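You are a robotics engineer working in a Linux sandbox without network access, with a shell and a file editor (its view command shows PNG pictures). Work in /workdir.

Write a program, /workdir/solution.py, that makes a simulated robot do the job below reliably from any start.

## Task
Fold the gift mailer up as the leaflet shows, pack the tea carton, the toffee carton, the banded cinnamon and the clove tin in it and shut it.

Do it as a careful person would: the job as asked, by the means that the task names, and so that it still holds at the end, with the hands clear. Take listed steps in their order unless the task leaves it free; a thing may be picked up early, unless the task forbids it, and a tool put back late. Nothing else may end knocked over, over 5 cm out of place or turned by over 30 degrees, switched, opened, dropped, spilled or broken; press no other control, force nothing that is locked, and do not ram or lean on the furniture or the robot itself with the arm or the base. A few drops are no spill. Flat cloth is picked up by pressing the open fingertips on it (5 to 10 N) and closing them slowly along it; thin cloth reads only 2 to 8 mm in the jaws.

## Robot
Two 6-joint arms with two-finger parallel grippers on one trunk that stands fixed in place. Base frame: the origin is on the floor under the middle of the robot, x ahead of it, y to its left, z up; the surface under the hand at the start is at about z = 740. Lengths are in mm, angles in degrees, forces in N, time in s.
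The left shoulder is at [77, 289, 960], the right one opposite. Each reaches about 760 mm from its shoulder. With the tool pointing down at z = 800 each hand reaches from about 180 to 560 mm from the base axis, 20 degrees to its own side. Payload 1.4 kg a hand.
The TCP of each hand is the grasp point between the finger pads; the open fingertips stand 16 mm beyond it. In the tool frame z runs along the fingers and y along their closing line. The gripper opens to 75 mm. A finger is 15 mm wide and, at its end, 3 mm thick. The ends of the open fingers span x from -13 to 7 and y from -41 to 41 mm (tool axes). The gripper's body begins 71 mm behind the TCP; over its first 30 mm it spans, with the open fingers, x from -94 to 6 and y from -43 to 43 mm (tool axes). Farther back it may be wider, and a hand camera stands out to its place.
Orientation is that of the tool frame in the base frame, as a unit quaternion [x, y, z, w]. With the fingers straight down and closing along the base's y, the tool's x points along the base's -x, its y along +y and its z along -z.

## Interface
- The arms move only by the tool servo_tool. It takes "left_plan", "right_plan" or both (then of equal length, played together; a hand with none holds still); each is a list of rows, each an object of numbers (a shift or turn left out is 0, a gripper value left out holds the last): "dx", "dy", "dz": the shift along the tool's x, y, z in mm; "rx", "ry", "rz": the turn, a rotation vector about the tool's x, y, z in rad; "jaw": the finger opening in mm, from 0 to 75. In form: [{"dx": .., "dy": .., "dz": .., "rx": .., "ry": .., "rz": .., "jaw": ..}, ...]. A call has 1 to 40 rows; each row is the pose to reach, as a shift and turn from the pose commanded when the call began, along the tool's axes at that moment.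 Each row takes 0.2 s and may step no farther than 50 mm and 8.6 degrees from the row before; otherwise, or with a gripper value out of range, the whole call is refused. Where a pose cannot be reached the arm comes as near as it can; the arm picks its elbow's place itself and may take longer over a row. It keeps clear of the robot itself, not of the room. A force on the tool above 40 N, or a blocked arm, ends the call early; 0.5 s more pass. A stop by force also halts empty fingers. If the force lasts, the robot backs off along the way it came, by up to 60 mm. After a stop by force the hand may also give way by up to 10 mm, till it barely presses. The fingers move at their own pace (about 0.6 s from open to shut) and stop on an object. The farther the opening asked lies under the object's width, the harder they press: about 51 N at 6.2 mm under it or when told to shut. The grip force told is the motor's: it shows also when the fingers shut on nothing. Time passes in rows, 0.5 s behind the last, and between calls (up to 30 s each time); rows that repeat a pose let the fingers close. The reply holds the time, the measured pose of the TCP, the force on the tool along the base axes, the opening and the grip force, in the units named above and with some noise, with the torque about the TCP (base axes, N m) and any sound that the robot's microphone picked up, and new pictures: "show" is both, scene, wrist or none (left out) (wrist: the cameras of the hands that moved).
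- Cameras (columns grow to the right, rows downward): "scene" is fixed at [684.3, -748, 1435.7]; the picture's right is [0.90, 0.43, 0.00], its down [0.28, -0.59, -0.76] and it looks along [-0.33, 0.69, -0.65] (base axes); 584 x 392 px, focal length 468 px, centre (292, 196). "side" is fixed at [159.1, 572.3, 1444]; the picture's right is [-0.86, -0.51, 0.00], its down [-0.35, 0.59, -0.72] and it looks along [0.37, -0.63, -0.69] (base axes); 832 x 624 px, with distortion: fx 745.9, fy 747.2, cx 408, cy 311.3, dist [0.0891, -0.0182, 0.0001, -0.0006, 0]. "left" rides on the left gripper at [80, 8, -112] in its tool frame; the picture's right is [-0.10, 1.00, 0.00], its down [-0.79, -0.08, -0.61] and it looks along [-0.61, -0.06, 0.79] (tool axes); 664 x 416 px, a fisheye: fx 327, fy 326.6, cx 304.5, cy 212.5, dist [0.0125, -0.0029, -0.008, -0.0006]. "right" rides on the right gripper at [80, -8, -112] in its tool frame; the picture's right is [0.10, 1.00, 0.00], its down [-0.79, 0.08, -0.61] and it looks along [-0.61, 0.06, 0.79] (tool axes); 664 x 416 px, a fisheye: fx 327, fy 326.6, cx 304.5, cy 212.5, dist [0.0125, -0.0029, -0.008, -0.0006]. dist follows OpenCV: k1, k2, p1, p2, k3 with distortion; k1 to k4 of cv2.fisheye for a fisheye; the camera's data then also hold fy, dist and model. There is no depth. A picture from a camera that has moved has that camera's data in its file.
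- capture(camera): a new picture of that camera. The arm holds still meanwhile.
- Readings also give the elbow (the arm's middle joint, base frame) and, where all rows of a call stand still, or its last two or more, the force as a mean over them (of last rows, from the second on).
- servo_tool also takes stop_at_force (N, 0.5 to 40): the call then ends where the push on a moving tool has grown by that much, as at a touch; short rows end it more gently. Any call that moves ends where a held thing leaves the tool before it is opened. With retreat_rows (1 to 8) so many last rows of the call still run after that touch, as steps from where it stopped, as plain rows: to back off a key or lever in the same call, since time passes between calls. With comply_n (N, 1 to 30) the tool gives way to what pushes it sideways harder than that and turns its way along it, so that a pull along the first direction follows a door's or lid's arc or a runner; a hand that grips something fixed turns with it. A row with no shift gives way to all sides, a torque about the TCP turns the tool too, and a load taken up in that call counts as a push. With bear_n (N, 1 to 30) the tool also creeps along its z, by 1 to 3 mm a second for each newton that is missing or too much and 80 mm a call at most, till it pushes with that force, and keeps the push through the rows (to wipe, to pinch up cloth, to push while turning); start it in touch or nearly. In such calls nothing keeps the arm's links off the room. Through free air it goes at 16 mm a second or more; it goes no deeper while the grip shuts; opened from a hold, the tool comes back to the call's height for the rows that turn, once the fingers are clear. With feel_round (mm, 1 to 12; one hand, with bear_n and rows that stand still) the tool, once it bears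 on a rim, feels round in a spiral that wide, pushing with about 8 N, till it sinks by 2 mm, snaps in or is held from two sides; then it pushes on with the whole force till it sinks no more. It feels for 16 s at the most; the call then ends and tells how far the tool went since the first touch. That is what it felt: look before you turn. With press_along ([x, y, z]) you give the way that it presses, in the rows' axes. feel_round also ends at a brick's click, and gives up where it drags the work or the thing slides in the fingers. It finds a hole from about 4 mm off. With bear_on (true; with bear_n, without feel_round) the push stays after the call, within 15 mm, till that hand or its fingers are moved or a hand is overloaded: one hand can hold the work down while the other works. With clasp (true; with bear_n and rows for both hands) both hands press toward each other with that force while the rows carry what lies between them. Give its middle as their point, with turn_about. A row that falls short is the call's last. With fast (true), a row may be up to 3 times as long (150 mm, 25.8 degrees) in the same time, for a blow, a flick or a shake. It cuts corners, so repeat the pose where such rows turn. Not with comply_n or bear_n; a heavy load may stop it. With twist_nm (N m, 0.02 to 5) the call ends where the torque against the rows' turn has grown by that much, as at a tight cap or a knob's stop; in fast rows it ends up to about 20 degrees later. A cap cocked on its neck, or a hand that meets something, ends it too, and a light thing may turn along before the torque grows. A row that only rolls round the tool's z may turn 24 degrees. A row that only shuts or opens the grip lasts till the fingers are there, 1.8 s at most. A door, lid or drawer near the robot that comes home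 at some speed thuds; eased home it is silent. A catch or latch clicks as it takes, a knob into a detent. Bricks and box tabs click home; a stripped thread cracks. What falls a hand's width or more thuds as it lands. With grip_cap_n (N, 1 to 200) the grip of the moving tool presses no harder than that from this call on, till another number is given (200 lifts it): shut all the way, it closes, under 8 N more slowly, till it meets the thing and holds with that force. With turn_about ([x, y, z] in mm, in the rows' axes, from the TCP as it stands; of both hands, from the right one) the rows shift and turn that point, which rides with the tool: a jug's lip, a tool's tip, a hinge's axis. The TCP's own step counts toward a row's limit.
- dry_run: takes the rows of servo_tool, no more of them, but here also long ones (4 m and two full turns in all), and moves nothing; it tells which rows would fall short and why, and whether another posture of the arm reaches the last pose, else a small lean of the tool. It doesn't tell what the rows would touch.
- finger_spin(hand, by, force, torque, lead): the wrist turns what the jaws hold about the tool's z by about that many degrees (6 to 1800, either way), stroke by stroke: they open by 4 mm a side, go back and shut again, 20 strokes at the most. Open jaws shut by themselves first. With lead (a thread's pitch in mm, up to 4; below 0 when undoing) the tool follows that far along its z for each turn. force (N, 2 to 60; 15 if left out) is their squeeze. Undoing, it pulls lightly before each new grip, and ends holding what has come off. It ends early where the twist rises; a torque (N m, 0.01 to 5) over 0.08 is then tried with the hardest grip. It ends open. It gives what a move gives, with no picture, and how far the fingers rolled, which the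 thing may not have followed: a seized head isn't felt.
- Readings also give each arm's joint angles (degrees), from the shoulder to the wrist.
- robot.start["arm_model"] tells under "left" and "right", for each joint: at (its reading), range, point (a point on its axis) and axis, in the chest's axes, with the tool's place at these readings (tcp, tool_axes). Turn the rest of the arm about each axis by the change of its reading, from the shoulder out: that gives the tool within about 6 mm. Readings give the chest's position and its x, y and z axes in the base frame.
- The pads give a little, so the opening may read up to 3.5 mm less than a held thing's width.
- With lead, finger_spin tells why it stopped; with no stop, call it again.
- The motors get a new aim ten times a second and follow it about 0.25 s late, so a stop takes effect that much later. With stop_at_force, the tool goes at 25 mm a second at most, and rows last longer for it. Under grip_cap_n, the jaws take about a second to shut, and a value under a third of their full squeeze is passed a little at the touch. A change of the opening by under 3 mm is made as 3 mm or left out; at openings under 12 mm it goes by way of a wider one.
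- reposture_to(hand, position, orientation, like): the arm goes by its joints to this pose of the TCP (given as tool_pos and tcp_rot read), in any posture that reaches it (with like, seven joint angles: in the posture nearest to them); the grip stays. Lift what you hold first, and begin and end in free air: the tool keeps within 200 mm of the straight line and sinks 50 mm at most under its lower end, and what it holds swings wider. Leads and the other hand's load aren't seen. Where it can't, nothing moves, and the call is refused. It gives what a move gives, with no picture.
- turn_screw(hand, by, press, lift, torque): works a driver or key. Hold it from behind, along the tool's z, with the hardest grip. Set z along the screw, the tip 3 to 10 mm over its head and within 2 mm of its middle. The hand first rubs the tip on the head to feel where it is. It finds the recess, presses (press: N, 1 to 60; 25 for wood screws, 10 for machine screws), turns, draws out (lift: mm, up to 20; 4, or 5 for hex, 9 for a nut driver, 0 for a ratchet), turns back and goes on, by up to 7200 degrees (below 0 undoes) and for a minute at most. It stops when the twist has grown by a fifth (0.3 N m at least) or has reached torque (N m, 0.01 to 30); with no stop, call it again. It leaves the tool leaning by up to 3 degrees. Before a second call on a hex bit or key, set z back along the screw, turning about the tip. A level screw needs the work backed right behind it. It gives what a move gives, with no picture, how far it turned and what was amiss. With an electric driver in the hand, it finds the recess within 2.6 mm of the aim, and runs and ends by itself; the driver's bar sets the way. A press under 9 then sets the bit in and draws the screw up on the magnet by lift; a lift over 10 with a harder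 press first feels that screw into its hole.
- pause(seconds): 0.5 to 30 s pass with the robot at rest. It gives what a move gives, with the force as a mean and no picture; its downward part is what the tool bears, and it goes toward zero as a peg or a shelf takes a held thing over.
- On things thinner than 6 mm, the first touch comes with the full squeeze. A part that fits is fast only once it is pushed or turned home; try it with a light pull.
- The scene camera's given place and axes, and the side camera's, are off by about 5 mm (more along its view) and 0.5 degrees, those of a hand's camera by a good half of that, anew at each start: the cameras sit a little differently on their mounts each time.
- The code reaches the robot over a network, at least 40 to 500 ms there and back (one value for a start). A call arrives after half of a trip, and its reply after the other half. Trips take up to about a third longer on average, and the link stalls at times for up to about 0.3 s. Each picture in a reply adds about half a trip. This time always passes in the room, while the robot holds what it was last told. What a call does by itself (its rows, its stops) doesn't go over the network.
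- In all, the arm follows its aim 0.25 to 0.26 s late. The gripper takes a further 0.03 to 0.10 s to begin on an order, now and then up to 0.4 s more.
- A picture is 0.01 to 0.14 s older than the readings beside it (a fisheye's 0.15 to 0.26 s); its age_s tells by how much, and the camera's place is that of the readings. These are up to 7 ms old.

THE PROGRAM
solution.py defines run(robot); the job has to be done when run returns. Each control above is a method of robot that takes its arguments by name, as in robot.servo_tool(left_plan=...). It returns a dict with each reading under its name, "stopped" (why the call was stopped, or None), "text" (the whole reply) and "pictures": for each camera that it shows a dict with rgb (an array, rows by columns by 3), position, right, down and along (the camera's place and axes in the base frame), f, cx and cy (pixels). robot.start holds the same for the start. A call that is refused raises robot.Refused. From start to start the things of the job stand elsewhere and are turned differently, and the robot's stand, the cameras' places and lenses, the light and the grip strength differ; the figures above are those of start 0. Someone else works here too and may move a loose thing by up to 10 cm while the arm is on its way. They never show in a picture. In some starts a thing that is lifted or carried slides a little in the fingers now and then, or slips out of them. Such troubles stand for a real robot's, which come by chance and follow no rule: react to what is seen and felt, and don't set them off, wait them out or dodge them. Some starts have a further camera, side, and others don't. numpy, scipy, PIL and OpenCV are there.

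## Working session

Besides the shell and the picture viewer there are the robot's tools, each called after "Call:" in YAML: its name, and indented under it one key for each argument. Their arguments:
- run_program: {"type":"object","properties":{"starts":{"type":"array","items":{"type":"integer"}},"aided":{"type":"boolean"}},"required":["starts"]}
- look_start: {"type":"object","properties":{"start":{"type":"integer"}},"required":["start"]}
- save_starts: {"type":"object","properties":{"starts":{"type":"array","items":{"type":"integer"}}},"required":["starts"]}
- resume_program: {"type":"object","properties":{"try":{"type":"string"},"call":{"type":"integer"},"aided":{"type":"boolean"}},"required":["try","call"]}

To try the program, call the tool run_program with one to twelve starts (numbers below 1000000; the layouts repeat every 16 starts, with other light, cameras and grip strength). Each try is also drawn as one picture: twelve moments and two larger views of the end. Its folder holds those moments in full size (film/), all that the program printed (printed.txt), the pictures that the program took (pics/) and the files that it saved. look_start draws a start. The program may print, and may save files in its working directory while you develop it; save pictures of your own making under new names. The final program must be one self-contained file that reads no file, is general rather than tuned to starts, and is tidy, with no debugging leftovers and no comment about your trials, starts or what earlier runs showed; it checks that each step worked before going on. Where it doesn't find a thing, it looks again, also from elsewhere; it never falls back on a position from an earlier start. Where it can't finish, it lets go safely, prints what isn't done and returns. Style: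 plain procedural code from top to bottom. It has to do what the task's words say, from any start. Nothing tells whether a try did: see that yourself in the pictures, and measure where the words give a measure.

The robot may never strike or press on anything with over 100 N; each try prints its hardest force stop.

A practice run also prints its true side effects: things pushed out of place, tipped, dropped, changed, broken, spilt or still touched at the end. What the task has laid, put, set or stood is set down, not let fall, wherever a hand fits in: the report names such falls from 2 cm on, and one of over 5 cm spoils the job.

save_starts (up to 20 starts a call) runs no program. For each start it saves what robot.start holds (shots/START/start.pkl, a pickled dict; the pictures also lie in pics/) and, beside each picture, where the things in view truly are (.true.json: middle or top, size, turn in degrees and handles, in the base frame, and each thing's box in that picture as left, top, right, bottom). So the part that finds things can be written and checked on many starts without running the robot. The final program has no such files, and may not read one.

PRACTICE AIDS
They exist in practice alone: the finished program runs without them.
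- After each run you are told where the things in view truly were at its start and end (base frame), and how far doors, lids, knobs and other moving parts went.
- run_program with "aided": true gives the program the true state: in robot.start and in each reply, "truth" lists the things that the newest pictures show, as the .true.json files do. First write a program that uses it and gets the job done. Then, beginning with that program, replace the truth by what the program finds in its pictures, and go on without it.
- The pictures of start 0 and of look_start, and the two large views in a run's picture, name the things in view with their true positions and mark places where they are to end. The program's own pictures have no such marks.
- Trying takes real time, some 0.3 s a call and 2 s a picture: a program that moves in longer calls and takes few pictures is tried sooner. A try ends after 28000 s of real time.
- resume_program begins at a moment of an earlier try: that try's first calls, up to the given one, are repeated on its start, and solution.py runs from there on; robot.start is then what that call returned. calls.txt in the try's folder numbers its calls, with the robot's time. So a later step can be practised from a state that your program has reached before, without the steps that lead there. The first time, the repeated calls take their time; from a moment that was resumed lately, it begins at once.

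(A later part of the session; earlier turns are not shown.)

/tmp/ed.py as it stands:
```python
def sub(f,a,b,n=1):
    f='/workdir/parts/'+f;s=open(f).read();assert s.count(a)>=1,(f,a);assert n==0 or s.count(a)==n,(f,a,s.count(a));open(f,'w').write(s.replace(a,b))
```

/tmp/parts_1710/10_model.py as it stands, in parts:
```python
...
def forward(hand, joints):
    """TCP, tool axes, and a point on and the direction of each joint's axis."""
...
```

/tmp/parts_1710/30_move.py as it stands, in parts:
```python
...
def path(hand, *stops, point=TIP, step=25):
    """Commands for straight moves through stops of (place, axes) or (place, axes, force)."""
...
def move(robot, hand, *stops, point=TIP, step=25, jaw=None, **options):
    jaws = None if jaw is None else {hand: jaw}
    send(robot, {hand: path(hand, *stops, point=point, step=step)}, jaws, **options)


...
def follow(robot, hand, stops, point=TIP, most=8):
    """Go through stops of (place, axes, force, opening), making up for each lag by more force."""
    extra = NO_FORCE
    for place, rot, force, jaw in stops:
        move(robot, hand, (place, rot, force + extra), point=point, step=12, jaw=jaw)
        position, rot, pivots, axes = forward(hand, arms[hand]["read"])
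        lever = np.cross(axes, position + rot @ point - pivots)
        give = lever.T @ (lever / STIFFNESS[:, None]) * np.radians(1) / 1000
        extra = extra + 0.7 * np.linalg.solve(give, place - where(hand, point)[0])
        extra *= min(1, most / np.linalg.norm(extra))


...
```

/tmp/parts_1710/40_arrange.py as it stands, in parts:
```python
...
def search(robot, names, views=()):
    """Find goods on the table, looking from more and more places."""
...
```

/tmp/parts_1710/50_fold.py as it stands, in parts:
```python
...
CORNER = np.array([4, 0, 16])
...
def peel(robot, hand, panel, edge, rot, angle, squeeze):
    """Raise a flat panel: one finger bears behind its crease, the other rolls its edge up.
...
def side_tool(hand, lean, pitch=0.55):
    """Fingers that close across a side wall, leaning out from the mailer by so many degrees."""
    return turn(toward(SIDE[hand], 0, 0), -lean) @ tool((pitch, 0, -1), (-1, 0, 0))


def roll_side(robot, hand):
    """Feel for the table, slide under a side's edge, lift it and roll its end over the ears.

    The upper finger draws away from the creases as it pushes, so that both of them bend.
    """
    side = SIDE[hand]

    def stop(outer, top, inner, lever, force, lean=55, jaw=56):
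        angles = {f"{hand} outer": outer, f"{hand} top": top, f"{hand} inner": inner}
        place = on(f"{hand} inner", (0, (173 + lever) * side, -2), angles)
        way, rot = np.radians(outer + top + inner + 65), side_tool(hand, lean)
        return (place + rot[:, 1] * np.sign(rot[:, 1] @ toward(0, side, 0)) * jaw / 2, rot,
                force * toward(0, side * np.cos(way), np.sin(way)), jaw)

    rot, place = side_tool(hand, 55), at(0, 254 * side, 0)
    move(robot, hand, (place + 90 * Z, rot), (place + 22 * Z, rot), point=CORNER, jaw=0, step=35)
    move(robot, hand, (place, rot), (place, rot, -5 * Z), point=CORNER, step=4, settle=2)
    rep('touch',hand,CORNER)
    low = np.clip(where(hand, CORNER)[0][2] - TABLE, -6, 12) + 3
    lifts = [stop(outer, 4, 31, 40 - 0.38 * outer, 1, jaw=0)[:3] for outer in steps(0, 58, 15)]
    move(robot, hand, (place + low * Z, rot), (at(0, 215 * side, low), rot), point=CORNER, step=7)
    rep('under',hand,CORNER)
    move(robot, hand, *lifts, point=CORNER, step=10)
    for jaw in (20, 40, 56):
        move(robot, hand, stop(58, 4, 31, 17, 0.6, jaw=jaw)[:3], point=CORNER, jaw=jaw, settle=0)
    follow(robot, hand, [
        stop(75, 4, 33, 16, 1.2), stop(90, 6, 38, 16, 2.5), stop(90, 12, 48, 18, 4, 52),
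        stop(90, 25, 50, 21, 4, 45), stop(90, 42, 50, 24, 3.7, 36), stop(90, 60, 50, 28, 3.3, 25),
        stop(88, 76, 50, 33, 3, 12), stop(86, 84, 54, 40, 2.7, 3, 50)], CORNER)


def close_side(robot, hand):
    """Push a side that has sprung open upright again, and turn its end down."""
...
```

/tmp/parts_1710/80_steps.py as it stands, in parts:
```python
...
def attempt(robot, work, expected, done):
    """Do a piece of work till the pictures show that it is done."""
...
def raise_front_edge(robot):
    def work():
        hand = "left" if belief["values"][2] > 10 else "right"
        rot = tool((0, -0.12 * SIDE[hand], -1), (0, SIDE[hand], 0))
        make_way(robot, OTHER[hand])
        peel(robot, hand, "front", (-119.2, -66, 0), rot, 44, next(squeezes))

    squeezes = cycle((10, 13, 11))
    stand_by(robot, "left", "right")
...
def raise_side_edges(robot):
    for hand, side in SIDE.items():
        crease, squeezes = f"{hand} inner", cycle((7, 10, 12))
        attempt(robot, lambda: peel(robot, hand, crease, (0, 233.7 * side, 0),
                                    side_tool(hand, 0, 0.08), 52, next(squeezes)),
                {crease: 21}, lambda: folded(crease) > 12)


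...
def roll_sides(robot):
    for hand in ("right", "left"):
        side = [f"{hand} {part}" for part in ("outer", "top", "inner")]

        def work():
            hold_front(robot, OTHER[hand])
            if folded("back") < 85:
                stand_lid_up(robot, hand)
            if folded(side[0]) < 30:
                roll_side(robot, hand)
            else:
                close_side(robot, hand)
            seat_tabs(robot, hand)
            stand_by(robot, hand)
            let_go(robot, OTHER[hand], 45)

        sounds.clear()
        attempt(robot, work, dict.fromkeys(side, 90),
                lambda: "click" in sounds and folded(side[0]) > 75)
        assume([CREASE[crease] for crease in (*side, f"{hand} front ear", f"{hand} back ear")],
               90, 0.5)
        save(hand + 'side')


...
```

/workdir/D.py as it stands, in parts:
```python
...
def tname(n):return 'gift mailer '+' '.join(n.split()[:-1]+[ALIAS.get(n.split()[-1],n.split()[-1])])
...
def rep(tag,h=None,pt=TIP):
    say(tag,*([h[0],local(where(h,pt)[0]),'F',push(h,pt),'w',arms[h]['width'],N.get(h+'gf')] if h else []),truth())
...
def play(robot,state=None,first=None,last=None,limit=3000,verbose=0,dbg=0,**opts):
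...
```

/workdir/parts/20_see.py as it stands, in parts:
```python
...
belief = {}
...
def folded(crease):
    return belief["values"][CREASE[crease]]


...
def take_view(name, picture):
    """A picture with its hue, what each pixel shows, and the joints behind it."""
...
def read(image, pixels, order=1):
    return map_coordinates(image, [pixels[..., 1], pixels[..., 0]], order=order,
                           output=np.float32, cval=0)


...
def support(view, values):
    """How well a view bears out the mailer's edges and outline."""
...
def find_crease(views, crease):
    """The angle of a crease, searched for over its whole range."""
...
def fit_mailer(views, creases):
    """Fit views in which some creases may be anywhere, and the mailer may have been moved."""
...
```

```bash
cd /workdir; grep -n 'def ' parts/20_see.py; sed -n '/^def misfit/,$p' parts/20_see.py; cat /tmp/t50.py; grep -hE '^down' runs/0[89]*/log.txt | awk '{print}' | sed -E 's/\[ +/[/g' | awk '{print $5, $0}' | cut -c1-6 | sort -n | tr '\n' ' '
```

```text
15:def start_belief():
23:def assume(index, value, spread):
30:def doubt(index, spread):
35:def folded(crease):
39:def true_tool(hand, joints, values):
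49:def take_view(name, picture):
64:def true_camera(view, values):
76:def project(view, camera, points):
90:def read(image, pixels, order=1):
95:def visible_edges(values, eye):
112:def match_edges(view, values, reach):
138:def sensitivity(view, values, points, across, panel=None):
140:    def lever(point, axis):
167:def silhouette(view, camera, values):
177:def covered(view, camera, values):
184:def misfit(views):
191:def fit_outline(views):
197:    def score(values):
210:def fit_views(views, reaches=(12, 6, 4, 3, 3)):
229:def support(view, values):
244:def find_crease(views, crease):
246:    def score(angle):
254:def rescan(views, creases):
264:def fit_mailer(views, creases):
286:def measure(table, miss, noise):
293:def find_fingertip(brightness, pixel):
312:def fit_fingertips(views):
def misfit(views):
    """The share of the mailer's outline through which the table shows."""
    values = belief["values"]
    card, table = sum(covered(view, true_camera(view, values), values) for view in views)
    return (table + 100) / (card + table + 100)


def fit_outline(views):
    """Move the much doubted estimates till the mailer's outline covers the card that is seen."""
    start, spread = belief["values"].copy(), np.sqrt(np.diag(belief["cover"]))
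    loose = np.flatnonzero(spread[:len(NAMES) + 2] > 3.5)
    cameras = [true_camera(view, start) for view in views]

    def score(values):
        card, table = sum(covered(view, camera, values) for view, camera in zip(views, cameras))
        return card - table - 25 * np.sum(((values - start) / spread)**2)

    best = start
    for size in (0.8, 0.5, 0.3, 0.2, 0.1, 0.1):
        for index in loose:
            trials = best + np.outer(np.arange(-3, 4) * size * spread[index],
                                     np.arange(len(best)) == index)
            best = max(trials, key=score)
    return best


def fit_views(views, reaches=(12, 6, 4, 3, 3)):
    """Improve the belief by the edges in these views."""
    prior, values = np.linalg.inv(belief["cover"]), fit_outline(views)
    for reach in reaches:
        found = [match_edges(view, values, reach) for view in views]
        table = np.vstack([sensitivity(view, values, points, across, panel)
                           for view, (panel, points, across, *_) in zip(views, found)])
        miss, noise, scale = (np.concatenate(column) for column in list(zip(*found))[3:])
        step = np.zeros(len(values))
        for width in (reach / 2, reach / 4, reach / 5):
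            weight = 1 / (1 + ((miss - table @ step) * scale / width)**2) / (2 * noise)**2
            known = prior + table.T @ (table * weight[:, None])
            step = np.linalg.solve(known, table.T @ (weight * miss)
                                   + prior @ (belief["values"] - values))
        values += step
    belief.update(values=values, cover=np.linalg.inv(known))
    return len(miss), np.median(np.abs(miss - table @ step) * scale)


def support(view, values):
    """How well a view bears out the mailer's edges and outline."""
    camera = true_camera(view, values)
    points, across = visible_edges(values, camera[0])[1:3]
    pixels = project(view, camera, points)
    way = project(view, camera, points + across) - pixels
    lines = pixels[:, None] + np.arange(-2.5, 3)[:, None] * unit(way)[:, None]
    contrast = (np.ptp(np.log(read(view["light"], lines) + 1), axis=1)
                + 2 * np.ptp(read(view["hue"][..., 0], lines), axis=1))
    shown = read(view["card"] | view["table"], lines, 0).mean(axis=1) > 0.5
    weight = shown * np.minimum(np.linalg.norm(way, axis=1), 1)
    return (weight @ (np.minimum(contrast / 0.2, 1) - 0.45)
            + covered(view, camera, values) @ (1, -1) / 200)


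def find_crease(views, crease):
    """The angle of a crease, searched for over its whole range."""
    def score(angle):
        values = belief["values"].copy()
        values[CREASE[crease]] = angle
        return sum(support(view, values) for view in views) + 4 * (abs(angle - folded(crease)) < 10)

    return max(folded(crease) % 5 + np.arange(-25, 115, 5), key=score)


def rescan(views, creases):
    """Search for creases one after another; the angles of those that are not as believed."""
    changed = {}
    for crease in creases:
        angle = find_crease(views, crease)
        if abs(angle - folded(crease)) > 11:
            changed[crease] = belief["values"][CREASE[crease]] = angle
    return changed


def fit_mailer(views, creases):
    """Fit views in which some creases may be anywhere, and the mailer may have been moved."""
    before = deepcopy(belief)
    for spread in ((4, 4, 2), (40, 40, 12), (80, 80, 30)):
        found = {}
        for _ in range(4):
            belief.update(deepcopy(before))
            doubt(PLACE, spread)
            for crease, angle in found.items():
                assume(CREASE[crease], angle, 3)
            fit_views(views)
            changed = rescan(views, creases)
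            if not changed:
                break
            say('   rescan',changed)
            found.update(changed)
        if misfit(views) < 0.025:
            return True
    belief.update(before)
    return False


def measure(table, miss, noise):
    """Improve the belief by measurements with these sensitivities."""
    cover = belief["cover"]
    gain = cover @ table.T @ np.linalg.inv(table @ cover @ table.T + noise**2 * np.eye(len(miss)))
    belief.update(values=belief["values"] + gain @ miss, cover=cover - gain @ table @ cover)


def find_fingertip(brightness, pixel):
    """The middle of the topmost part of the dark finger near a pixel."""
    column, row = np.int32(pixel) - (28, 32)
    patch = brightness[row:row + 58, column:column + 57].astype(float)
    dark, light = np.percentile(patch[-8:], 10), np.percentile(patch[:24], 25)
    share = np.clip((light - patch) / (light - dark + 1e-6) * 2 - 0.5, 0, 1)
    solid = cv2.morphologyEx(np.uint8(share > 0.5), cv2.MORPH_OPEN, np.ones((3, 3)))
    count, labels = cv2.connectedComponents(solid)
    if count < 2 or light < dark + 25:
        return None
    finger = labels == np.bincount(labels[-1], minlength=count)[1:].argmax() + 1
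    if finger[:3].any() or not 120 < finger.sum() < 1600:
        return None
    share *= cv2.dilate(np.uint8(finger), np.ones((5, 5)))
    above = np.cumsum(share.sum(axis=1)) - share.sum(axis=1)
    share *= np.clip((30 - above) / (share.sum(axis=1) + 1e-6), 0, 1)[:, None]
    return np.tensordot(np.indices(share.shape)[::-1], share) / share.sum() + (column, row)


def fit_fingertips(views):
    """Learn how a hand's camera sits from the open fingertips, which are dark in all its views."""
    view, values = views[-1], belief["values"]
    brightness = np.max([view["rgb"] for view in views], axis=(0, 3))
    position, rot = true_tool(view["name"], view["joints"], values)[:2]
    camera = true_camera(view, values)
    tables, misses = [], []
    for point in position + np.array([[5, -38.9, 15], [5, 38.9, 15]]) @ rot.T:
        pixel = project(view, camera, point)
        seen = find_fingertip(brightness, pixel)
        if seen is None:
            return
        across = aim(point - camera[0], camera[1][:, 0]).T[:2]
        misses.append(np.linalg.solve((project(view, camera, point + across) - pixel).T,
                                      seen - pixel))
        tables.append(sensitivity(view, values, np.array([point, point]), across))
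    measure(np.vstack(tables), np.concatenate(misses), 0.3)
from t40 import *
import D
D.LOG=sys.stdout
d='/workdir/runs/093_start84'
def setc(**k):
    for n,a in k.items():
        for c in CREASE:
            if short(c)==n:assume(CREASE[c],a,3)
def show():return str(belief['values'][:3])+' '.join(f"{short(n)}={belief['values'][i]:.0f}" for n,i in CREASE.items() if abs(belief['values'][i])>1.5)
def prep():
    surv(d)
    assume(PLACE,(375,-4,3),np.array([15,15,5]));setc(front=84,back=80,lfe=90,lbe=88,rfe=90,rbe=88,li=12,ri=18)
    for ns in(('297_left','298_right','299_scene'),('305_right',),('310_right',)):
        vs=[view(d,n) for n in ns];doubt([CREASE['back'],CREASE['front']],5)
        for h in SIDE:assume(PLAY[h],0,JOINT_PLAY)
        doubt(PLACE,(4,4,2));fit_views(vs);print(ns,show(),round(misfit(vs),3))
    pickle.dump((belief,room),open('/tmp/s84.pkl','wb'))
def draw(vs):
    ims=[]
    for v in vs:
        im=v['rgb'][...,::-1].copy();cam=true_camera(v,belief['values']);m=silhouette(v,cam,belief['values'])
        im[(m>0)&(v['table']>0)]=(255,0,255)
        for p in project(v,cam,visible_edges(belief['values'],cam[0])[1]):cv2.circle(im,(int(p[0]),int(p[1])),1,(0,255,255),-1)
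        c=np.zeros((416,664,3),np.uint8);c[:im.shape[0],:im.shape[1]]=im;ims.append(c)
    return np.hstack(ims)
if __name__=='__main__':
    prep();b=deepcopy(belief);vs=[view(d,n) for n in('351_left','352_right','353_scene')];side=['right outer','right top','right inner'];out=[]
    for e in((90,90,90),(52,41,70),(0,0,18)):
        belief.update(deepcopy(b));doubt([CREASE[c] for c in('front','back','lid')],2.5)
        for c,a in zip(side,e):assume(CREASE[c],a,5)
        t=time.time();ok=fit_mailer(vs,side);print(e,ok,show(),round(misfit(vs),3),round(time.time()-t,1),round(sum(support(v,belief['values']) for v in vs),1));out.append(draw(vs))
    cv2.imwrite('/tmp/g.png',cv2.resize(np.vstack(out),None,fx=.75,fy=.75))
10.8]  10.9]  11. do 11.2]  11.5]  11.5]  12.4]  12.5]  12.6]  12.7]  13.5]  13.6]  13.7]  13.9]  14.2]  14.5]  14.9]  15. do 15.3]  15.3]  16.3]  16.4]  16.6]  16.7]  16.8]  17.2]  17.5]  17.5]  17.7]  17.9]  18.2]  18.3]  18.4]  18.6]  19. do 19.3]  19.4]  19.6]  19.7]  20.1]  21.2]  21.8]  35.9]  36.8]  38.8]  41.8]  45.9]  45.9]  46.7]  50.1]  53. do 
```

```bash
cd /workdir; awk '/SAVED turn_ears_in/,/TROUBLE/' runs/094_start68/log.txt | grep -E 'fit \[.*sc|rescan|NOT DONE|TROUBLE|RECOVER' | cut -c1-260 | head -20; ls runs/094_start68 | head -20; sed -n '/^def recover/,/^def /p' parts/*.py
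```

```text
  fit ['66le', '67ri', '68sc'] 823 0.44 mis 0.002 [400 -1 7][403.8  -1.9   7.3] front=84?/90 back=84/86 lfe=93/90 lbe=88/89 li=13/12 rfe=93/90 rbe=85?/87 ro=12?/88 rt=5/91 ri=87/91
   rescan {'right outer': np.float64(2.587768933871928), 'right top': np.float64(-24.105497178442718)}
  fit ['66le', '67ri', '68sc'] 892 0.45 mis 0.007 [400 -1 7][404.1  -1.7   7.4] front=84?/90 back=84/87 lid=0?/-2 lfe=93/90 lbe=88/89 li=13/12 rfe=93/90 rbe=85?/87 ro=12?/5 rt=5/-23 ri=87/93
   rescan {'right top': np.float64(12.125512071168117)}
  fit ['66le', '67ri', '68sc'] 930 0.47 mis 0.001 [400 -1 7][403.9  -1.5   7.3] front=84?/90 back=84/86 lfe=93/90 lbe=88/89 li=13/12 rfe=93/90 rbe=85?/87 ro=12?/11 rt=5/11 ri=87/83
NOT DONE {'right outer': 90, 'right top': 90, 'right inner': 90}
  fit ['70le', '71ri', '72sc'] 1013 0.44 mis 0.001 [392 1 0][395.9   0.4   0.5] front=84?/86 back=82/84 lfe=93/90 lbe=88/89 li=13/12 rfe=93/90 rbe=85/87 ro=12?/12 rt=5/11 ri=86/83
  fit ['75le', '76ri', '77sc'] 910 0.43 mis 0.001 [392 1 0][395.7   0.2  -0. ] front=84?/86 back=85/87 lfe=93/90 lbe=88/89 li=13/12 rfe=79/91 rbe=85/87 ro=6?/92 rt=5/91 ri=86/91
   rescan {'right outer': np.float64(-12.500835569308435), 'right inner': np.float64(-9.406381894559772)}
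  fit ['75le', '76ri', '77sc'] 978 0.46 mis 0.002 [392 1 0][396.4   0.7   0.2] front=84?/85 back=85/88 lfe=93/90 lbe=88/89 li=13/12 rfe=79/91 rbe=85/87 ro=6?/-6 rt=5/91 ri=86/-9
   rescan {'right top': np.float64(106.27632227491321)}
  fit ['75le', '76ri', '77sc'] 989 0.48 mis 0.001 [392 1 0][396.3   0.9   0.1] front=84?/85 back=85/88 lfe=93/90 lbe=88/89 li=13/12 rfe=79/91 rbe=85/87 ro=6?/-6 rt=5/104 ri=86/-12
NOT DONE {'right outer': 90, 'right top': 90, 'right inner': 90}
  fit ['79le', '80ri', '81sc'] 898 0.45 mis 0.001 [390 1 -1][394.    0.3  -0.6] front=84?/86 back=84/85 lfe=93/90 lbe=88/89 li=13/12 rfe=80/91 rbe=85/87 ro=6?/92 rt=5/91 ri=86/91
   rescan {'right outer': np.float64(-18.40519663297242), 'right inner': np.float64(-4.145811104143618)}
  fit ['79le', '80ri', '81sc'] 958 0.58 mis 0.002 [390 1 -1][394.7   0.9  -0.3] front=84?/86 back=84/86 lid=1?/-2 lfe=93/90 lbe=88/89 li=13/12 rfe=80/91 rbe=85/87 ro=6?/-11 rt=5/90 ri=86/-4
   rescan {'right outer': np.float64(3.546303264330538)}
  fit ['79le', '80ri', '81sc'] 1022 0.5 mis 0.001 [390 1 -1][394.2   0.2  -0.5] front=84?/86 back=84/85 lfe=93/90 lbe=88/89 li=13/12 rfe=80/91 rbe=85/87 ro=6?/2 rt=5/92 ri=86/-3
NOT DONE {'right outer': 90, 'right top': 90, 'right inner': 90}
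  fit ['83le', '84ri', '85sc'] 923 0.42 mis 0.001 [393 0 -1][396.   -0.4  -1.1] front=84?/86 back=82/84 lfe=93/90 lbe=87/89 li=13/12 rfe=77/91 rbe=85/87 ro=7?/91 rt=5/90 ri=86/90
calls.txt
clear_table.pkl
film
film.png
lay_blank.pkl
log.txt
o001_scene.jpg
o002_side.jpg
o003_left.jpg
o004_right.jpg
o005_left.jpg
o006_right.jpg
o007_left.jpg
o008_left.jpg
o009_right.jpg
o010_scene.jpg
o011_left.jpg
o012_left.jpg
o013_right.jpg
o014_scene.jpg
def recover(robot, trouble):
    """After a move that went wrong, set down what is held, let go and take both hands away."""
    print("trouble:", trouble)
    say('RECOVER',trouble)
    for hand, side in SIDE.items():
        place, rot = where(hand)
        with suppress(Trouble):
            if arms[hand]["jaw"] == 0 and arms[hand]["width"] > 24:
                if np.linalg.norm((place - at(0, 0, 0))[:2]) < 170:
                    above, place = np.r_[place[:2], TABLE + 110], at(0, 230 * side, 110)
                    move(robot, hand, (above, rot), (place, rot))
                place[2] = TABLE + 8
            move(robot, hand, (place, rot), step=8, settle=2)
        with suppress(Trouble):
            set_jaws(robot, hand, min(arms[hand]["width"] + 20, 75))
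        with suppress(Trouble):
            if place[2] < TABLE + 150:
                back = 60 * rot[:, 2] * (rot[0, 2] < 0, 1, 1)
                move(robot, hand, (place - back + 40 * Z, rot), step=12)
        with suppress(Trouble):
            make_way(robot, hand)
        with suppress(robot.Refused):
            take_up_command(robot, hand)


def still_there(robot, hand):
```

```bash
cd /workdir; grep -E -A4 '^down . \[.* (4[5-9]|5[0-9])\.[0-9]? *\] F' runs/0[89]*/log.txt | cut -c1-230 | head -40
cat > /tmp/e101.py <<'E'
from ed import sub
sub('20_see.py','''def find_crease(views, crease):
    """The angle of a crease, searched for over its whole range."""
    def score(angle):
        values = belief["values"].copy()
        values[CREASE[crease]] = angle
        return sum(support(view, values) for view in views) + 4 * (abs(angle - folded(crease)) < 10)

    return max(folded(crease) % 5 + np.arange(-25, 115, 5), key=score)


def rescan(views, creases):
    """Search for creases one after another; the angles of those that are not as believed."""
    changed = {}
    for crease in creases:
        angle = find_crease(views, crease)
        if abs(angle - folded(crease)) > 11:
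            changed[crease] = belief["values"][CREASE[crease]] = angle
    return changed
''','''def find_turn(views, creases):
    """By how much these creases, turned alike, differ from the belief, over their whole range."""
    def score(change):
        values = belief["values"].copy()
        values[[CREASE[crease] for crease in creases]] += change
        return sum(support(view, values) for view in views) + 4 * (abs(change) < 10)

    mean = np.mean([folded(crease) for crease in creases])
    return max(np.arange(-25, 115, 5) - mean // 5 * 5, key=score)


def rescan(views, creases):
    """Search for creases one after another; the angles of those that are not as believed.

    A side's top is too narrow to be seen by itself, so it is turned along with its inner wall.
    """
    changed = {}
    for crease in creases:
        group = {crease, crease.replace("top", "inner")}
        change = find_turn(views, group)
        if abs(change) > 11:
            for member in group:
                belief["values"][CREASE[member]] += change
                changed[member] = folded(member)
    return changed
''')
E
python /tmp/e101.py; grep -n find_crease parts/*.py
cat > /tmp/t60.py <<'E'
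import sys;sys.path.insert(0,'/workdir')
import os;os.chdir('/tmp')
from D import *
import D
D.LOG=open('/dev/null','w')
def load(d,n):
    v,st=pickle.load(open(f'/workdir/runs/{d}/v{n:03d}.pk','rb'));return v,pickle.loads(st)
print(load('094_start84',60)[0].keys())
E
python /tmp/t60.py; sed -n 45,63p parts/20_see.py; cat F.py | head -40
```

```text
runs/091_start56/log.txt:down r [ 11.3 -83.8  53. ] F [  8.5   3.3 -21.3] w 43.2 27.7 [407 7 3] front=89 back=91 lfe=93 lbe=90 li=13? rfe=92 rbe=116 ro=84 rt=2 ri=117
runs/091_start56/log.txt-RECOVER the right side does not go down between the walls
runs/091_start56/log.txt-!! servo_tool None left hand out of reach, approached as far as the arm can: row 1 (row 1: the arm can't take that pose from this posture; short by 0.0 mm and 3.0 degrees) | left joints allow a turn about 
runs/091_start56/log.txt-  fit ['68le', '69ri', '70sc'] 900 0.49 mis 0.002 [415 17 1][409.8  16.3   0.9] front=84?/87 back=90/91 lid=-1?/-2 lfe=93/92 lbe=90/91 li=13/12 rfe=87/91 rbe=88?/89 ro=51?/86 rt=30/91 ri=72/91
runs/091_start56/log.txt-   rescan {'right outer': np.float64(55.881719283050856)}
--
runs/091_start56/log.txt:down r [  4.9 -82.4  46.7] F [  7.9   3.  -20.1] w 39.8 12.3 [402 3 1] front=90 back=91 lfe=93 lbe=90 li=13? rfe=91 rbe=114 rw=-3 ro=90 rt=2 ri=120
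runs/091_start56/log.txt-press r [-36.  -97.5  71.5] F [  2.9   1.3 -17.6] w 8.6 37.9 [404 5 2] front=90 back=90 lfe=93 lbe=90 li=13? rfe=90 rbe=90 ro=90 rt=70 ri=110
runs/091_start56/log.txt-eased r [-35.9 -96.4  71.6] F [  2.3   0.6 -16.5] w 13.9 0.0 [404 5 2] front=90 back=90 lfe=93 lbe=90 li=13? rfe=90 rbe=90 ro=90 rt=70 ri=105
runs/091_start56/log.txt-press r [-36.3 -98.   71. ] F [  2.4   0.9 -21. ] w 8.6 37.8 [404 5 2] front=90 back=90 lfe=93 lbe=90 li=13? rfe=90 rbe=90 ro=90 rt=70 ri=110
runs/091_start56/log.txt-eased r [-36.5 -96.6  70.6] F [  1.8   0.3 -19.8] w 13.9 0.0 [404 5 2] front=90 back=90 lfe=93 lbe=90 li=13? rfe=90 rbe=90 ro=90 rt=70 ri=109
--
runs/091_start57/log.txt:down r [  4.4 -87.   50.1] F [  9.9   3.  -21.9] w 42.4 22.7 [392 0 1] front=90 back=90 lfe=93 lbe=90 li=13? rfe=90 rbe=112 rw=2 ro=85 rt=3 ri=118
runs/091_start57/log.txt-press r [-14.6 -83.3 100. ] F [  5.   3. -27.] w 21.8 32.7 [419 16 7] front=87 back=92 lfe=93 lbe=90 li=13? rfe=89 rbe=91 ro=85 rt=2 ri=127
runs/091_start57/log.txt-eased r [-14.5 -83.9  99.8] F [  4.7   2.8 -26.4] w 18.8 33.3 [419 16 7] front=87 back=91 lfe=93 lbe=90 li=13? rfe=89 rbe=89 rw=9 ro=87 ri=131
runs/091_start57/log.txt-press r [-15.7 -84.3  97. ] F [  4.5   2.7 -29.3] w 15.8 30.5 [419 16 7] front=87 back=89 lfe=93 lbe=90 li=13? rfe=89 rbe=89 rw=16 ro=88 ri=138
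runs/091_start57/log.txt-eased r [-37.8 -95.5  66. ] F [ -1.5  -2.8 -14.2] w 14.5 0.8 [414 10 4] front=87 back=87 lfe=93 lbe=90 li=13? rfe=90 rbe=90 ro=90 rt=61 ri=118
--
runs/091_start57/log.txt:down r [  2.8 -83.4  45.9] F [  9.4   2.9 -21.3] w 40.0 13.7 [398 0 0] front=90 back=89 lfe=93 lbe=90 li=13? rfe=112 rbe=115 ro=91 rt=6 ri=116
runs/091_start57/log.txt-press r [-36.1 -97.1  71.3] F [  2.5   0.8 -16.4] w 8.5 36.3 [401 3 1] front=90 back=89 lfe=93 lbe=90 li=13? rfe=90 rbe=90 ro=90 rt=69 ri=111
runs/091_start57/log.txt-eased r [-36.  -96.3  71.1] F [  1.4  -0.3 -14.6] w 14.2 0.0 [401 3 1] front=90 back=89 lfe=93 lbe=90 li=13? rfe=90 rbe=90 ro=90 rt=70 ri=109
runs/091_start57/log.txt-press r [-36.2 -98.   70.3] F [  1.7   0.2 -19.3] w 8.5 36.2 [401 3 1] front=90 back=89 lfe=93 lbe=90 li=13? rfe=90 rbe=90 ro=90 rt=70 ri=110
runs/091_start57/log.txt-eased r [-36.3 -96.7  70.3] F [  0.9  -0.6 -17.4] w 13.9 0.0 [401 3 1] front=90 back=89 lfe=93 lbe=90 li=13? rfe=90 rbe=90 ro=90 rt=71 ri=104
--
runs/091_start58/log.txt:down r [  2.1 -84.1  45.9] F [  9.3   2.2 -20.3] w 40.3 11.0 [413 -8 5] front=90 back=90 lfe=93 lbe=85 li=13? rfe=90 rbe=113 rw=-3 ro=90 rt=5 ri=119
runs/091_start58/log.txt-press r [-38.8 -97.9  71.5] F [  4.5   0.6 -18.2] w 8.6 32.6 [416 -6 7] front=90 back=87 lfe=93 lbe=85 li=13? rfe=90 rbe=90 ro=90 rt=70 ri=110
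runs/091_start58/log.txt-eased r [-38.6 -96.3  71.4] F [  3.9   0.  -17.3] w 14.0 0.0 [416 -6 7] front=90 back=86 lfe=93 lbe=85 li=13? rfe=90 rbe=90 ro=90 rt=70 ri=109
runs/091_start58/log.txt-press r [-38.7 -97.8  71.1] F [  4.1   0.5 -22.1] w 8.6 37.2 [417 -6 7] front=90 back=85 lfe=93 lbe=85 li=13? rfe=90 rbe=90 ro=90 rt=72 ri=108
runs/091_start58/log.txt-   ~~ heard: click, click
dict_keys(['position', 'right', 'down', 'along', 'f', 'cx', 'cy', 'fy', 'dist', 'model', 'age_s', 'rgb', 'name', 'read', 'joints', 'id'])
    position = points[0] + seat @ (position + error[6:11] @ slides - points[0])
    return position, seat @ rot, points, axes, slides


def take_view(name, picture):
    """A picture with its hue, what each pixel shows, and the joints behind it."""
    rgb = gaussian_filter(picture["rgb"].astype(np.float32), (0.7, 0.7, 0))
    light = rgb.sum(axis=2) + 20
    hue = (rgb[..., :2] - rgb[..., 1:]) / light[..., None]
    off = np.array([np.hypot(hue[..., 0] - a, hue[..., 1] - b) for a, b in HUES.values()])
    view = dict(picture, name=name, hue=hue, light=light, kind=np.uint8(off.argmin(axis=0)),
                card=np.uint8((off[KIND["card"]] < 0.045) & (light > 80)),
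                table=np.uint8(off[KIND["table"]] < 0.06))
    if name in SIDE:
        arm = arms[name]
        view.update(read=forward(name, arm["read"]), joints=arm["read"] - arm["way"] * BACKLASH)
    return view


# offline kinematic stand-in for the robot: logs reach and clearances
import sys,os;sys.path.insert(0,'/workdir');os.chdir('/tmp')
import D
from D import *
D.LOG=sys.stdout
REC=[];N['verbose']=0
_cmd=D.command
def command(hand,joints,force=NO_FORCE,point=TIP):
    c=_cmd(hand,joints,force,point);PL[c.tobytes()]=joints;return c
PL={};D.command=command
def send(robot,plans,jaws=None,settle=1,**o):
    n=max(map(len,plans.values()))
    for i in range(n):
        for h,p in plans.items():
            a=arms[h];c=p[min(i,len(p)-1)];a['sent']=c;a['read']=PL.get(c.tobytes(),a['read']);a['jaw']=(jaws or {}).get(h,a['jaw']);a['width']=robot.width(h,a['jaw'])
        for h in plans:
            q=arms[h]['read'];r=np.minimum(q-JOINT_LOW,JOINT_HIGH-q);rs=np.minimum(arms[h]['sent']-JOINT_LOW,JOINT_HIGH-arms[h]['sent'])
            REC.append((h,r.min(),r.argmin()+1,robot.clear and clearance(h,q,arms[h]['width'])[:-1]+[clearance(h,arms[h]['sent'],75)[-1]],robot.clear and min(apart(arms['left']['read'],arms['right']['read']),apart(arms['left']['sent'],arms['right']['sent']))))
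    robot.rows+=n+settle;robot.calls+=1
D.send=send
def look(robot,*names,**k):robot.pics+=len(names);return []
D.look=look;D.photograph=lambda *a:None
class Fake:
    def __init__(s,x,y,yaw,clear=True,**cr):
        s.rows=s.calls=s.pics=0;s.clear=clear;start_belief();belief['values'][:3]=x,y,yaw;REC.clear()
        for n,a in cr.items():
            for k in CREASE:
                if short(k)==n:belief['values'][CREASE[k]]=a
        for h,g in SIDE.items():
            q=inverse(h,np.array([300,280*g,950.]),TOOL_DOWN)[0];arms[h]=dict(jaw=75.,width=75.,read=q,unsure=False);rest_where_read(h)
    def width(s,h,j):return 66 if j==50 else max(j,2.5)
def report(tag,skip=(),lim=12):
    for h in SIDE:
        R=[r for r in REC if r[0]==h]
        if not R:continue
        m=min(R,key=lambda r:r[1]);s=f'{tag} {h[0]} n={len(R)} room {m[1]:.0f}(J{m[2]})'
        if R[0][3]:
            s+=f' apart {min(r[4] for r in R):.0f}'
            for k in range(len(R[0][3])):
                i=min(range(len(R)),key=lambda i:R[i][3][k][0]);d,p,n=R[i][3][k]
```

```bash
cd /workdir; cat > /tmp/t60.py <<'E'
import sys;sys.path.insert(0,'/workdir')
import os;os.chdir('/tmp')
from D import *
import D,re
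D.LOG=open('/dev/null','w');D.fit_views=D._fit
def load(d,n):
    v,st=pickle.load(open(f'/workdir/runs/{d}/v{n:03d}.pk','rb'))
    w=take_view('scene',v);w.update(v);return w,pickle.loads(st)
def test(a):
    d,n,hand=a
    vs=[load(d,k) for k in(n,n+1,n+2)];b,ar,t=vs[0][1];belief.update(b);arms.update(ar);vs=[v[0] for v in vs]
    side=[f'{hand} {p}' for p in('outer','top','inner')]
    ok=fit_mailer(vs,side)
    return f"{d} {n} {ok} est {[round(folded(c)) for c in side]} true {[round(t[tname(c)]['now']) for c in side]}"
if __name__=='__main__':
    jobs=[('094_start84',n,'right') for n in(60,69,73,82)]+[('094_start68',n,'right') for n in(66,75,79,83)]
    for d in sorted(glob.glob('/workdir/runs/094_*')):
        L=open(d+'/log.txt').read().split('\n')
        for i,l in enumerate(L):
            m=re.match(r'SAVED (right|left)side',l)
            if m:
                f=[x for x in L[:i] if x.startswith('  fit')][-1];jobs.append((os.path.basename(d),int(re.search(r"'(\d+)le",f)[1]),m[1]))
    from multiprocessing import Pool
    for r in Pool(4).map(test,jobs):print(r)
E
nproc; time python /tmp/t60.py
```

```text
2
094_start84 60 True est [51, 11, 11] true [50, 1, 23]
094_start84 69 True est [52, 6, 5] true [51, 1, 12]
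094_start84 73 True est [51, 4, 3] true [51, 1, 6]
094_start84 82 True est [85, -21, -21] true [51, 26, 10]
094_start68 66 True est [1, 36, 36] true [12, 5, 87]
094_start68 75 True est [7, 44, 44] true [6, 5, 86]
094_start68 79 True est [6, 44, 44] true [6, 5, 86]
094_start68 83 True est [1, 48, 48] true [7, 5, 86]
094_start75 52 True est [91, 90, 90] true [90, 84, 96]
094_start75 56 True est [92, 89, 90] true [90, 90, 89]
094_start84 87 True est [90, 88, 88] true [90, 83, 96]
094_start84 91 True est [92, 88, 88] true [90, 89, 90]
094_start89 60 True est [90, 90, 89] true [90, 89, 90]
094_start89 64 True est [90, 90, 89] true [90, 93, 86]
094_start91 56 True est [92, 89, 89] true [90, 85, 94]
094_start91 60 True est [90, 88, 88] true [90, 90, 90]
094_start94 66 True est [91, 89, 89] true [90, 89, 90]
094_start94 70 True est [92, 89, 89] true [90, 90, 90]
094_start95 64 True est [91, 87, 87] true [90, 86, 93]
094_start95 68 True est [92, 88, 88] true [90, 86, 93]
real	0m38.596s
user	1m14.389s
sys	0m0.435s
```

```bash
cd /workdir; cat > /tmp/e102.py <<'E'
from ed import sub
sub('50_fold.py','''    The upper finger draws away from the creases as it pushes, so that both of them bend.
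    """
    side = SIDE[hand]

    def stop(outer, top, inner, lever, force, lean=55, jaw=56):''','''    The upper finger draws away from the creases as it pushes, so that both of them bend. The
    lower one keeps close behind the outer wall, so that this cannot fall back.
    """
    side, bent = SIDE[hand], np.clip(side_bend(hand) + 9, 31, 55)

    def stop(outer, top, inner, lever, force, lean=55, jaw=30):''')
sub('50_fold.py','''stop(outer, 4, 31, 40 - 0.38 * outer, 1, jaw=0)''','''stop(outer, 4, bent, 40 - 0.38 * outer, 1, jaw=0)''')
sub('50_fold.py','''    for jaw in (20, 40, 56):
        move(robot, hand, stop(58, 4, 31, 17, 0.6, jaw=jaw)[:3], point=CORNER, jaw=jaw, settle=0)
    follow(robot, hand, [
        stop(75, 4, 33, 16, 1.2), stop(90, 6, 38, 16, 2.5), stop(90, 12, 48, 18, 4, 52),
        stop(90, 25, 50, 21, 4, 45), stop(90, 42, 50, 24, 3.7, 36), stop(90, 60, 50, 28, 3.3, 25),
        stop(88, 76, 50, 33, 3, 12), stop(86, 84, 54, 40, 2.7, 3, 50)], CORNER)
''','''    rep('lifted',hand,CORNER)
    for jaw in (15, 30):
        move(robot, hand, stop(58, 4, bent, 17, 0.6, jaw=jaw)[:3], point=CORNER, jaw=jaw, settle=0)
    follow(robot, hand, [
        stop(75, 4, 33, 16, 1.2), stop(90, 6, 38, 16, 2.5, 55, 33), stop(90, 12, 48, 18, 4, 52, 37),
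        stop(90, 25, 50, 21, 4, 45, 41), stop(90, 42, 50, 24, 3.7, 36, 44),
        stop(90, 60, 50, 28, 3.3, 25, 44), stop(88, 76, 50, 33, 3, 12, 44),
        stop(86, 84, 54, 40, 2.7, 3, 44)], CORNER)
''')
sub('50_fold.py','''def roll_side(robot, hand):''','''def side_bend(hand):
    return folded(f"{hand} top") + folded(f"{hand} inner")


def roll_side(robot, hand):''')
sub('80_steps.py','''            if folded(side[0]) < 30:
                roll_side(robot, hand)
            else:
                close_side(robot, hand)
''','''            if folded(side[0]) > 30 and side_bend(hand) > 60:
                close_side(robot, hand)
            else:
                roll_side(robot, hand)
''')
sub('80_steps.py','''"click" in sounds and folded(side[0]) > 75)''','''"click" in sounds and min(map(folded, side)) > 70)''')
sub('80_steps.py','''        attempt(robot, lambda: peel(robot, hand, crease, (0, 233.7 * side, 0),
                                    side_tool(hand, 0, 0.08), 52, next(squeezes)),
                {crease: 21}, lambda: folded(crease) > 12)
''','''
        def work():
            peel(robot, hand, crease, (0, 233.7 * side, 0), side_tool(hand, 0, 0.08),
                 52 - 1.3 * max(folded(crease) - 1, 0), next(squeezes))

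        attempt(robot, work, {crease: 21}, lambda: folded(crease) > 12)
''')
sub('30_move.py','''        position, rot, pivots, axes = forward(hand, arms[hand]["read"])
        lever''','''        rep('  follow',hand,point)
        position, rot, pivots, axes = forward(hand, arms[hand]["read"])
        lever''')
E
python /tmp/e102.py; sed -n '/^def raise_side_edges/,/^def raise_front/p' parts/80_steps.py; cat build.py
cat > solution.py <<'E'
import sys;sys.path.insert(0,'/workdir')
from D import *
def run(robot):
    c=robot.start['clock']
    st={790:'094_start84/turn_ears_in'}.get(int(c),'094_start68/turn_ears_in')
    play(robot,limit=1500,state=st,first='roll_sides',last='roll_sides')
E
grep SAVED runs/094_start68/log.txt | cut -c1-60
```

```text
def raise_side_edges(robot):
    for hand, side in SIDE.items():
        crease, squeezes = f"{hand} inner", cycle((7, 10, 12))

        def work():
            peel(robot, hand, crease, (0, 233.7 * side, 0), side_tool(hand, 0, 0.08),
                 52 - 1.3 * max(folded(crease) - 1, 0), next(squeezes))

        attempt(robot, work, {crease: 21}, lambda: folded(crease) > 12)


def raise_front(robot):
import glob,re,sys
src=''.join(open(f).read() for f in sorted(glob.glob('/workdir/parts/*.py')))
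src=re.sub(r'(?m)^ *(say|rep|peek|dbg|save|goods|jd|tell)\(.*\n','',src)
src=re.sub(r'(?m)^ *return len\(miss\).*\n','',src)
compile(src,'s','exec')
open(sys.argv[1] if len(sys.argv)>1 else '/workdir/solution.py','w').write(src)
print(len(src.splitlines()),'lines; long:',[i+1 for i,l in enumerate(src.splitlines()) if len(l)>100])
SAVED clear_table call 58 t 120.8 [456 -7 2][459.7  -8.2   2
SAVED lay_blank call 98 t 205.4 [392 -3 2][396.2  -4.2   2.3
SAVED raise_front_edge call 112 t 250.2 [388 -4 2][391.7  -5
SAVED raise_front call 172 t 412.8 [395 -2 5][399.1  -3.5   
SAVED raise_side_edges call 217 t 531.1 [395 -3 5][398.8  -4
SAVED raise_back call 249 t 637.9 [393 -5 5][397.2  -5.2   5
SAVED turn_ears_in call 298 t 813.4 [394 -5 5][397.8  -5.8  
```

Call:
resume_program:
  try: "094_start84"
  call: 270
  aided: true

```text
start 84: the program ran to its end; ended at 1471 s after 293 calls; force stops 1, the hardest at 40 N; side effects: none; picture: runs/095_start84/film.png
truly, at the start (base frame, mm): gift mailer middle [456.0, -7.0, 741.0], turned -88.0 degrees; tea carton middle [565.0, 373.0, 750.0], turned 68.0 degrees; gift mailer inside top [460.0, -7.0, 743.0], turned -88.0 degrees; toffee carton middle [311.0, 275.0, 749.0], turned 109.0 degrees; banded cinnamon middle [339.0, -291.0, 749.0], turned 128.0 degrees; clove tin middle [448.0, -308.0, 749.0], turned 89.0 degrees; gift mailer left front ear middle [364.0, 114.0, 741.0], turned to -0.0 degrees (shut 90.0, open 0.0); gift mailer left wall top middle [449.0, 163.0, 741.0], turned to 0.0 degrees (shut 90.0, open 0.0); gift mailer left inner wall middle [447.0, 197.0, 741.0], turned to 0.0 degrees (shut 90.0, open 0.0); gift mailer left outer wall middle [450.0, 128.0, 741.0], turned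 to -0.0 degrees (shut 90.0, open 0.0); gift mailer front wall middle [368.0, -11.0, 741.0], turned to 0.0 degrees (shut 90.0, open 0.0); gift mailer left back ear middle [537.0, 122.0, 741.0], turned to 0.0 degrees (shut 90.0, open 0.0); gift mailer right front ear middle [375.0, -135.0, 741.0], turned to -0.0 degrees (shut 90.0, open 0.0); gift mailer back wall middle [544.0, -3.0, 741.0], turned to -0.0 degrees (shut 90.0, open 0.0); gift mailer right outer wall middle [462.0, -142.0, 741.0], turned to -0.0 degrees (shut 90.0, open 0.0); gift mailer right wall top middle [463.0, -176.0, 741.0], turned to 0.0 degrees (shut 90.0, open 0.0)
truly, at the end (base frame, mm): gift mailer middle [367.0, 4.0, 741.0], turned -87.0 degrees; tea carton middle [499.0, 385.0, 750.0], turned 0.0 degrees; gift mailer inside top [371.0, 4.0, 743.0], turned -87.0 degrees; toffee carton middle [365.0, 387.0, 749.0], turned -179.0 degrees; banded cinnamon middle [364.0, -390.0, 749.0], turned 179.0 degrees; clove tin middle [480.0, -387.0, 749.0], turned 148.0 degrees; gift mailer left lid wing middle [428.0, 122.0, 859.0], turned to 0.2 degrees (shut 90.0, open 0.0); gift mailer right lid wing middle [438.0, -108.0, 859.0], turned to 0.1 degrees (shut 90.0, open 0.0); gift mailer right inner wall middle [375.0, -165.0, 790.0], turned to 76.5 degrees (shut 90.0, open 0.0); gift mailer right wall top middle [375.0, -163.0, 758.0], turned to 1.1 degrees (shut 90.0, open 0.0); gift mailer left inner wall middle [358.0, 207.0, 749.0], turned to 13.7 degrees (shut 90.0, open 0.0); gift mailer right front ear middle [337.0, -98.0, 774.0], turned to 87.3 degrees (shut 90.0, open 0.0); gift mailer left front ear middle [328.0, 102.0, 774.0], turned to 92.2 degrees (shut 90.0, open 0.0); gift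 mailer left wall top middle [359.0, 174.0, 742.0], turned to -0.8 degrees (shut 90.0, open 0.0); gift mailer right outer wall middle [373.0, -130.0, 749.0], turned to 14.2 degrees (shut 90.0, open 0.0); gift mailer left back ear middle [397.0, 108.0, 774.0], turned to 85.4 degrees (shut 90.0, open 0.0)
truly, parts that move: gift mailer left front ear turns from 90 (shut) to 0 (open) degrees: -0 at the start, -10.6 to 155.4 on the way, 92.2 at the end; gift mailer left wall top turns from 90 (shut) to 0 (open) degrees: 0 at the start, -5.5 to 0.6 on the way, -0.8 at the end; gift mailer left inner wall turns from 90 (shut) to 0 (open) degrees: 0 at the start, 0 to 52.3 on the way, 13.7 at the end; gift mailer left outer wall turns from 90 (shut) to 0 (open) degrees: -0 at the start, -1.2 to 2.3 on the way, 0.1 at the end; gift mailer front wall turns from 90 (shut) to 0 (open) degrees: 0 at the start, 0 to 140 on the way, 83.6 at the end; gift mailer left back ear turns from 90 (shut) to 0 (open) degrees: 0 at the start, -17.7 to 144.8 on the way, 85.4 at the end; gift mailer right front ear turns from 90 (shut) to 0 (open) degrees: -0 at the start, -10.6 to 155.5 on the way, 87.3 at the end; gift mailer back wall turns from 90 (shut) to 0 (open) degrees: -0 at the start, -0.1 to 150.2 on the way, 85 at the end
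```

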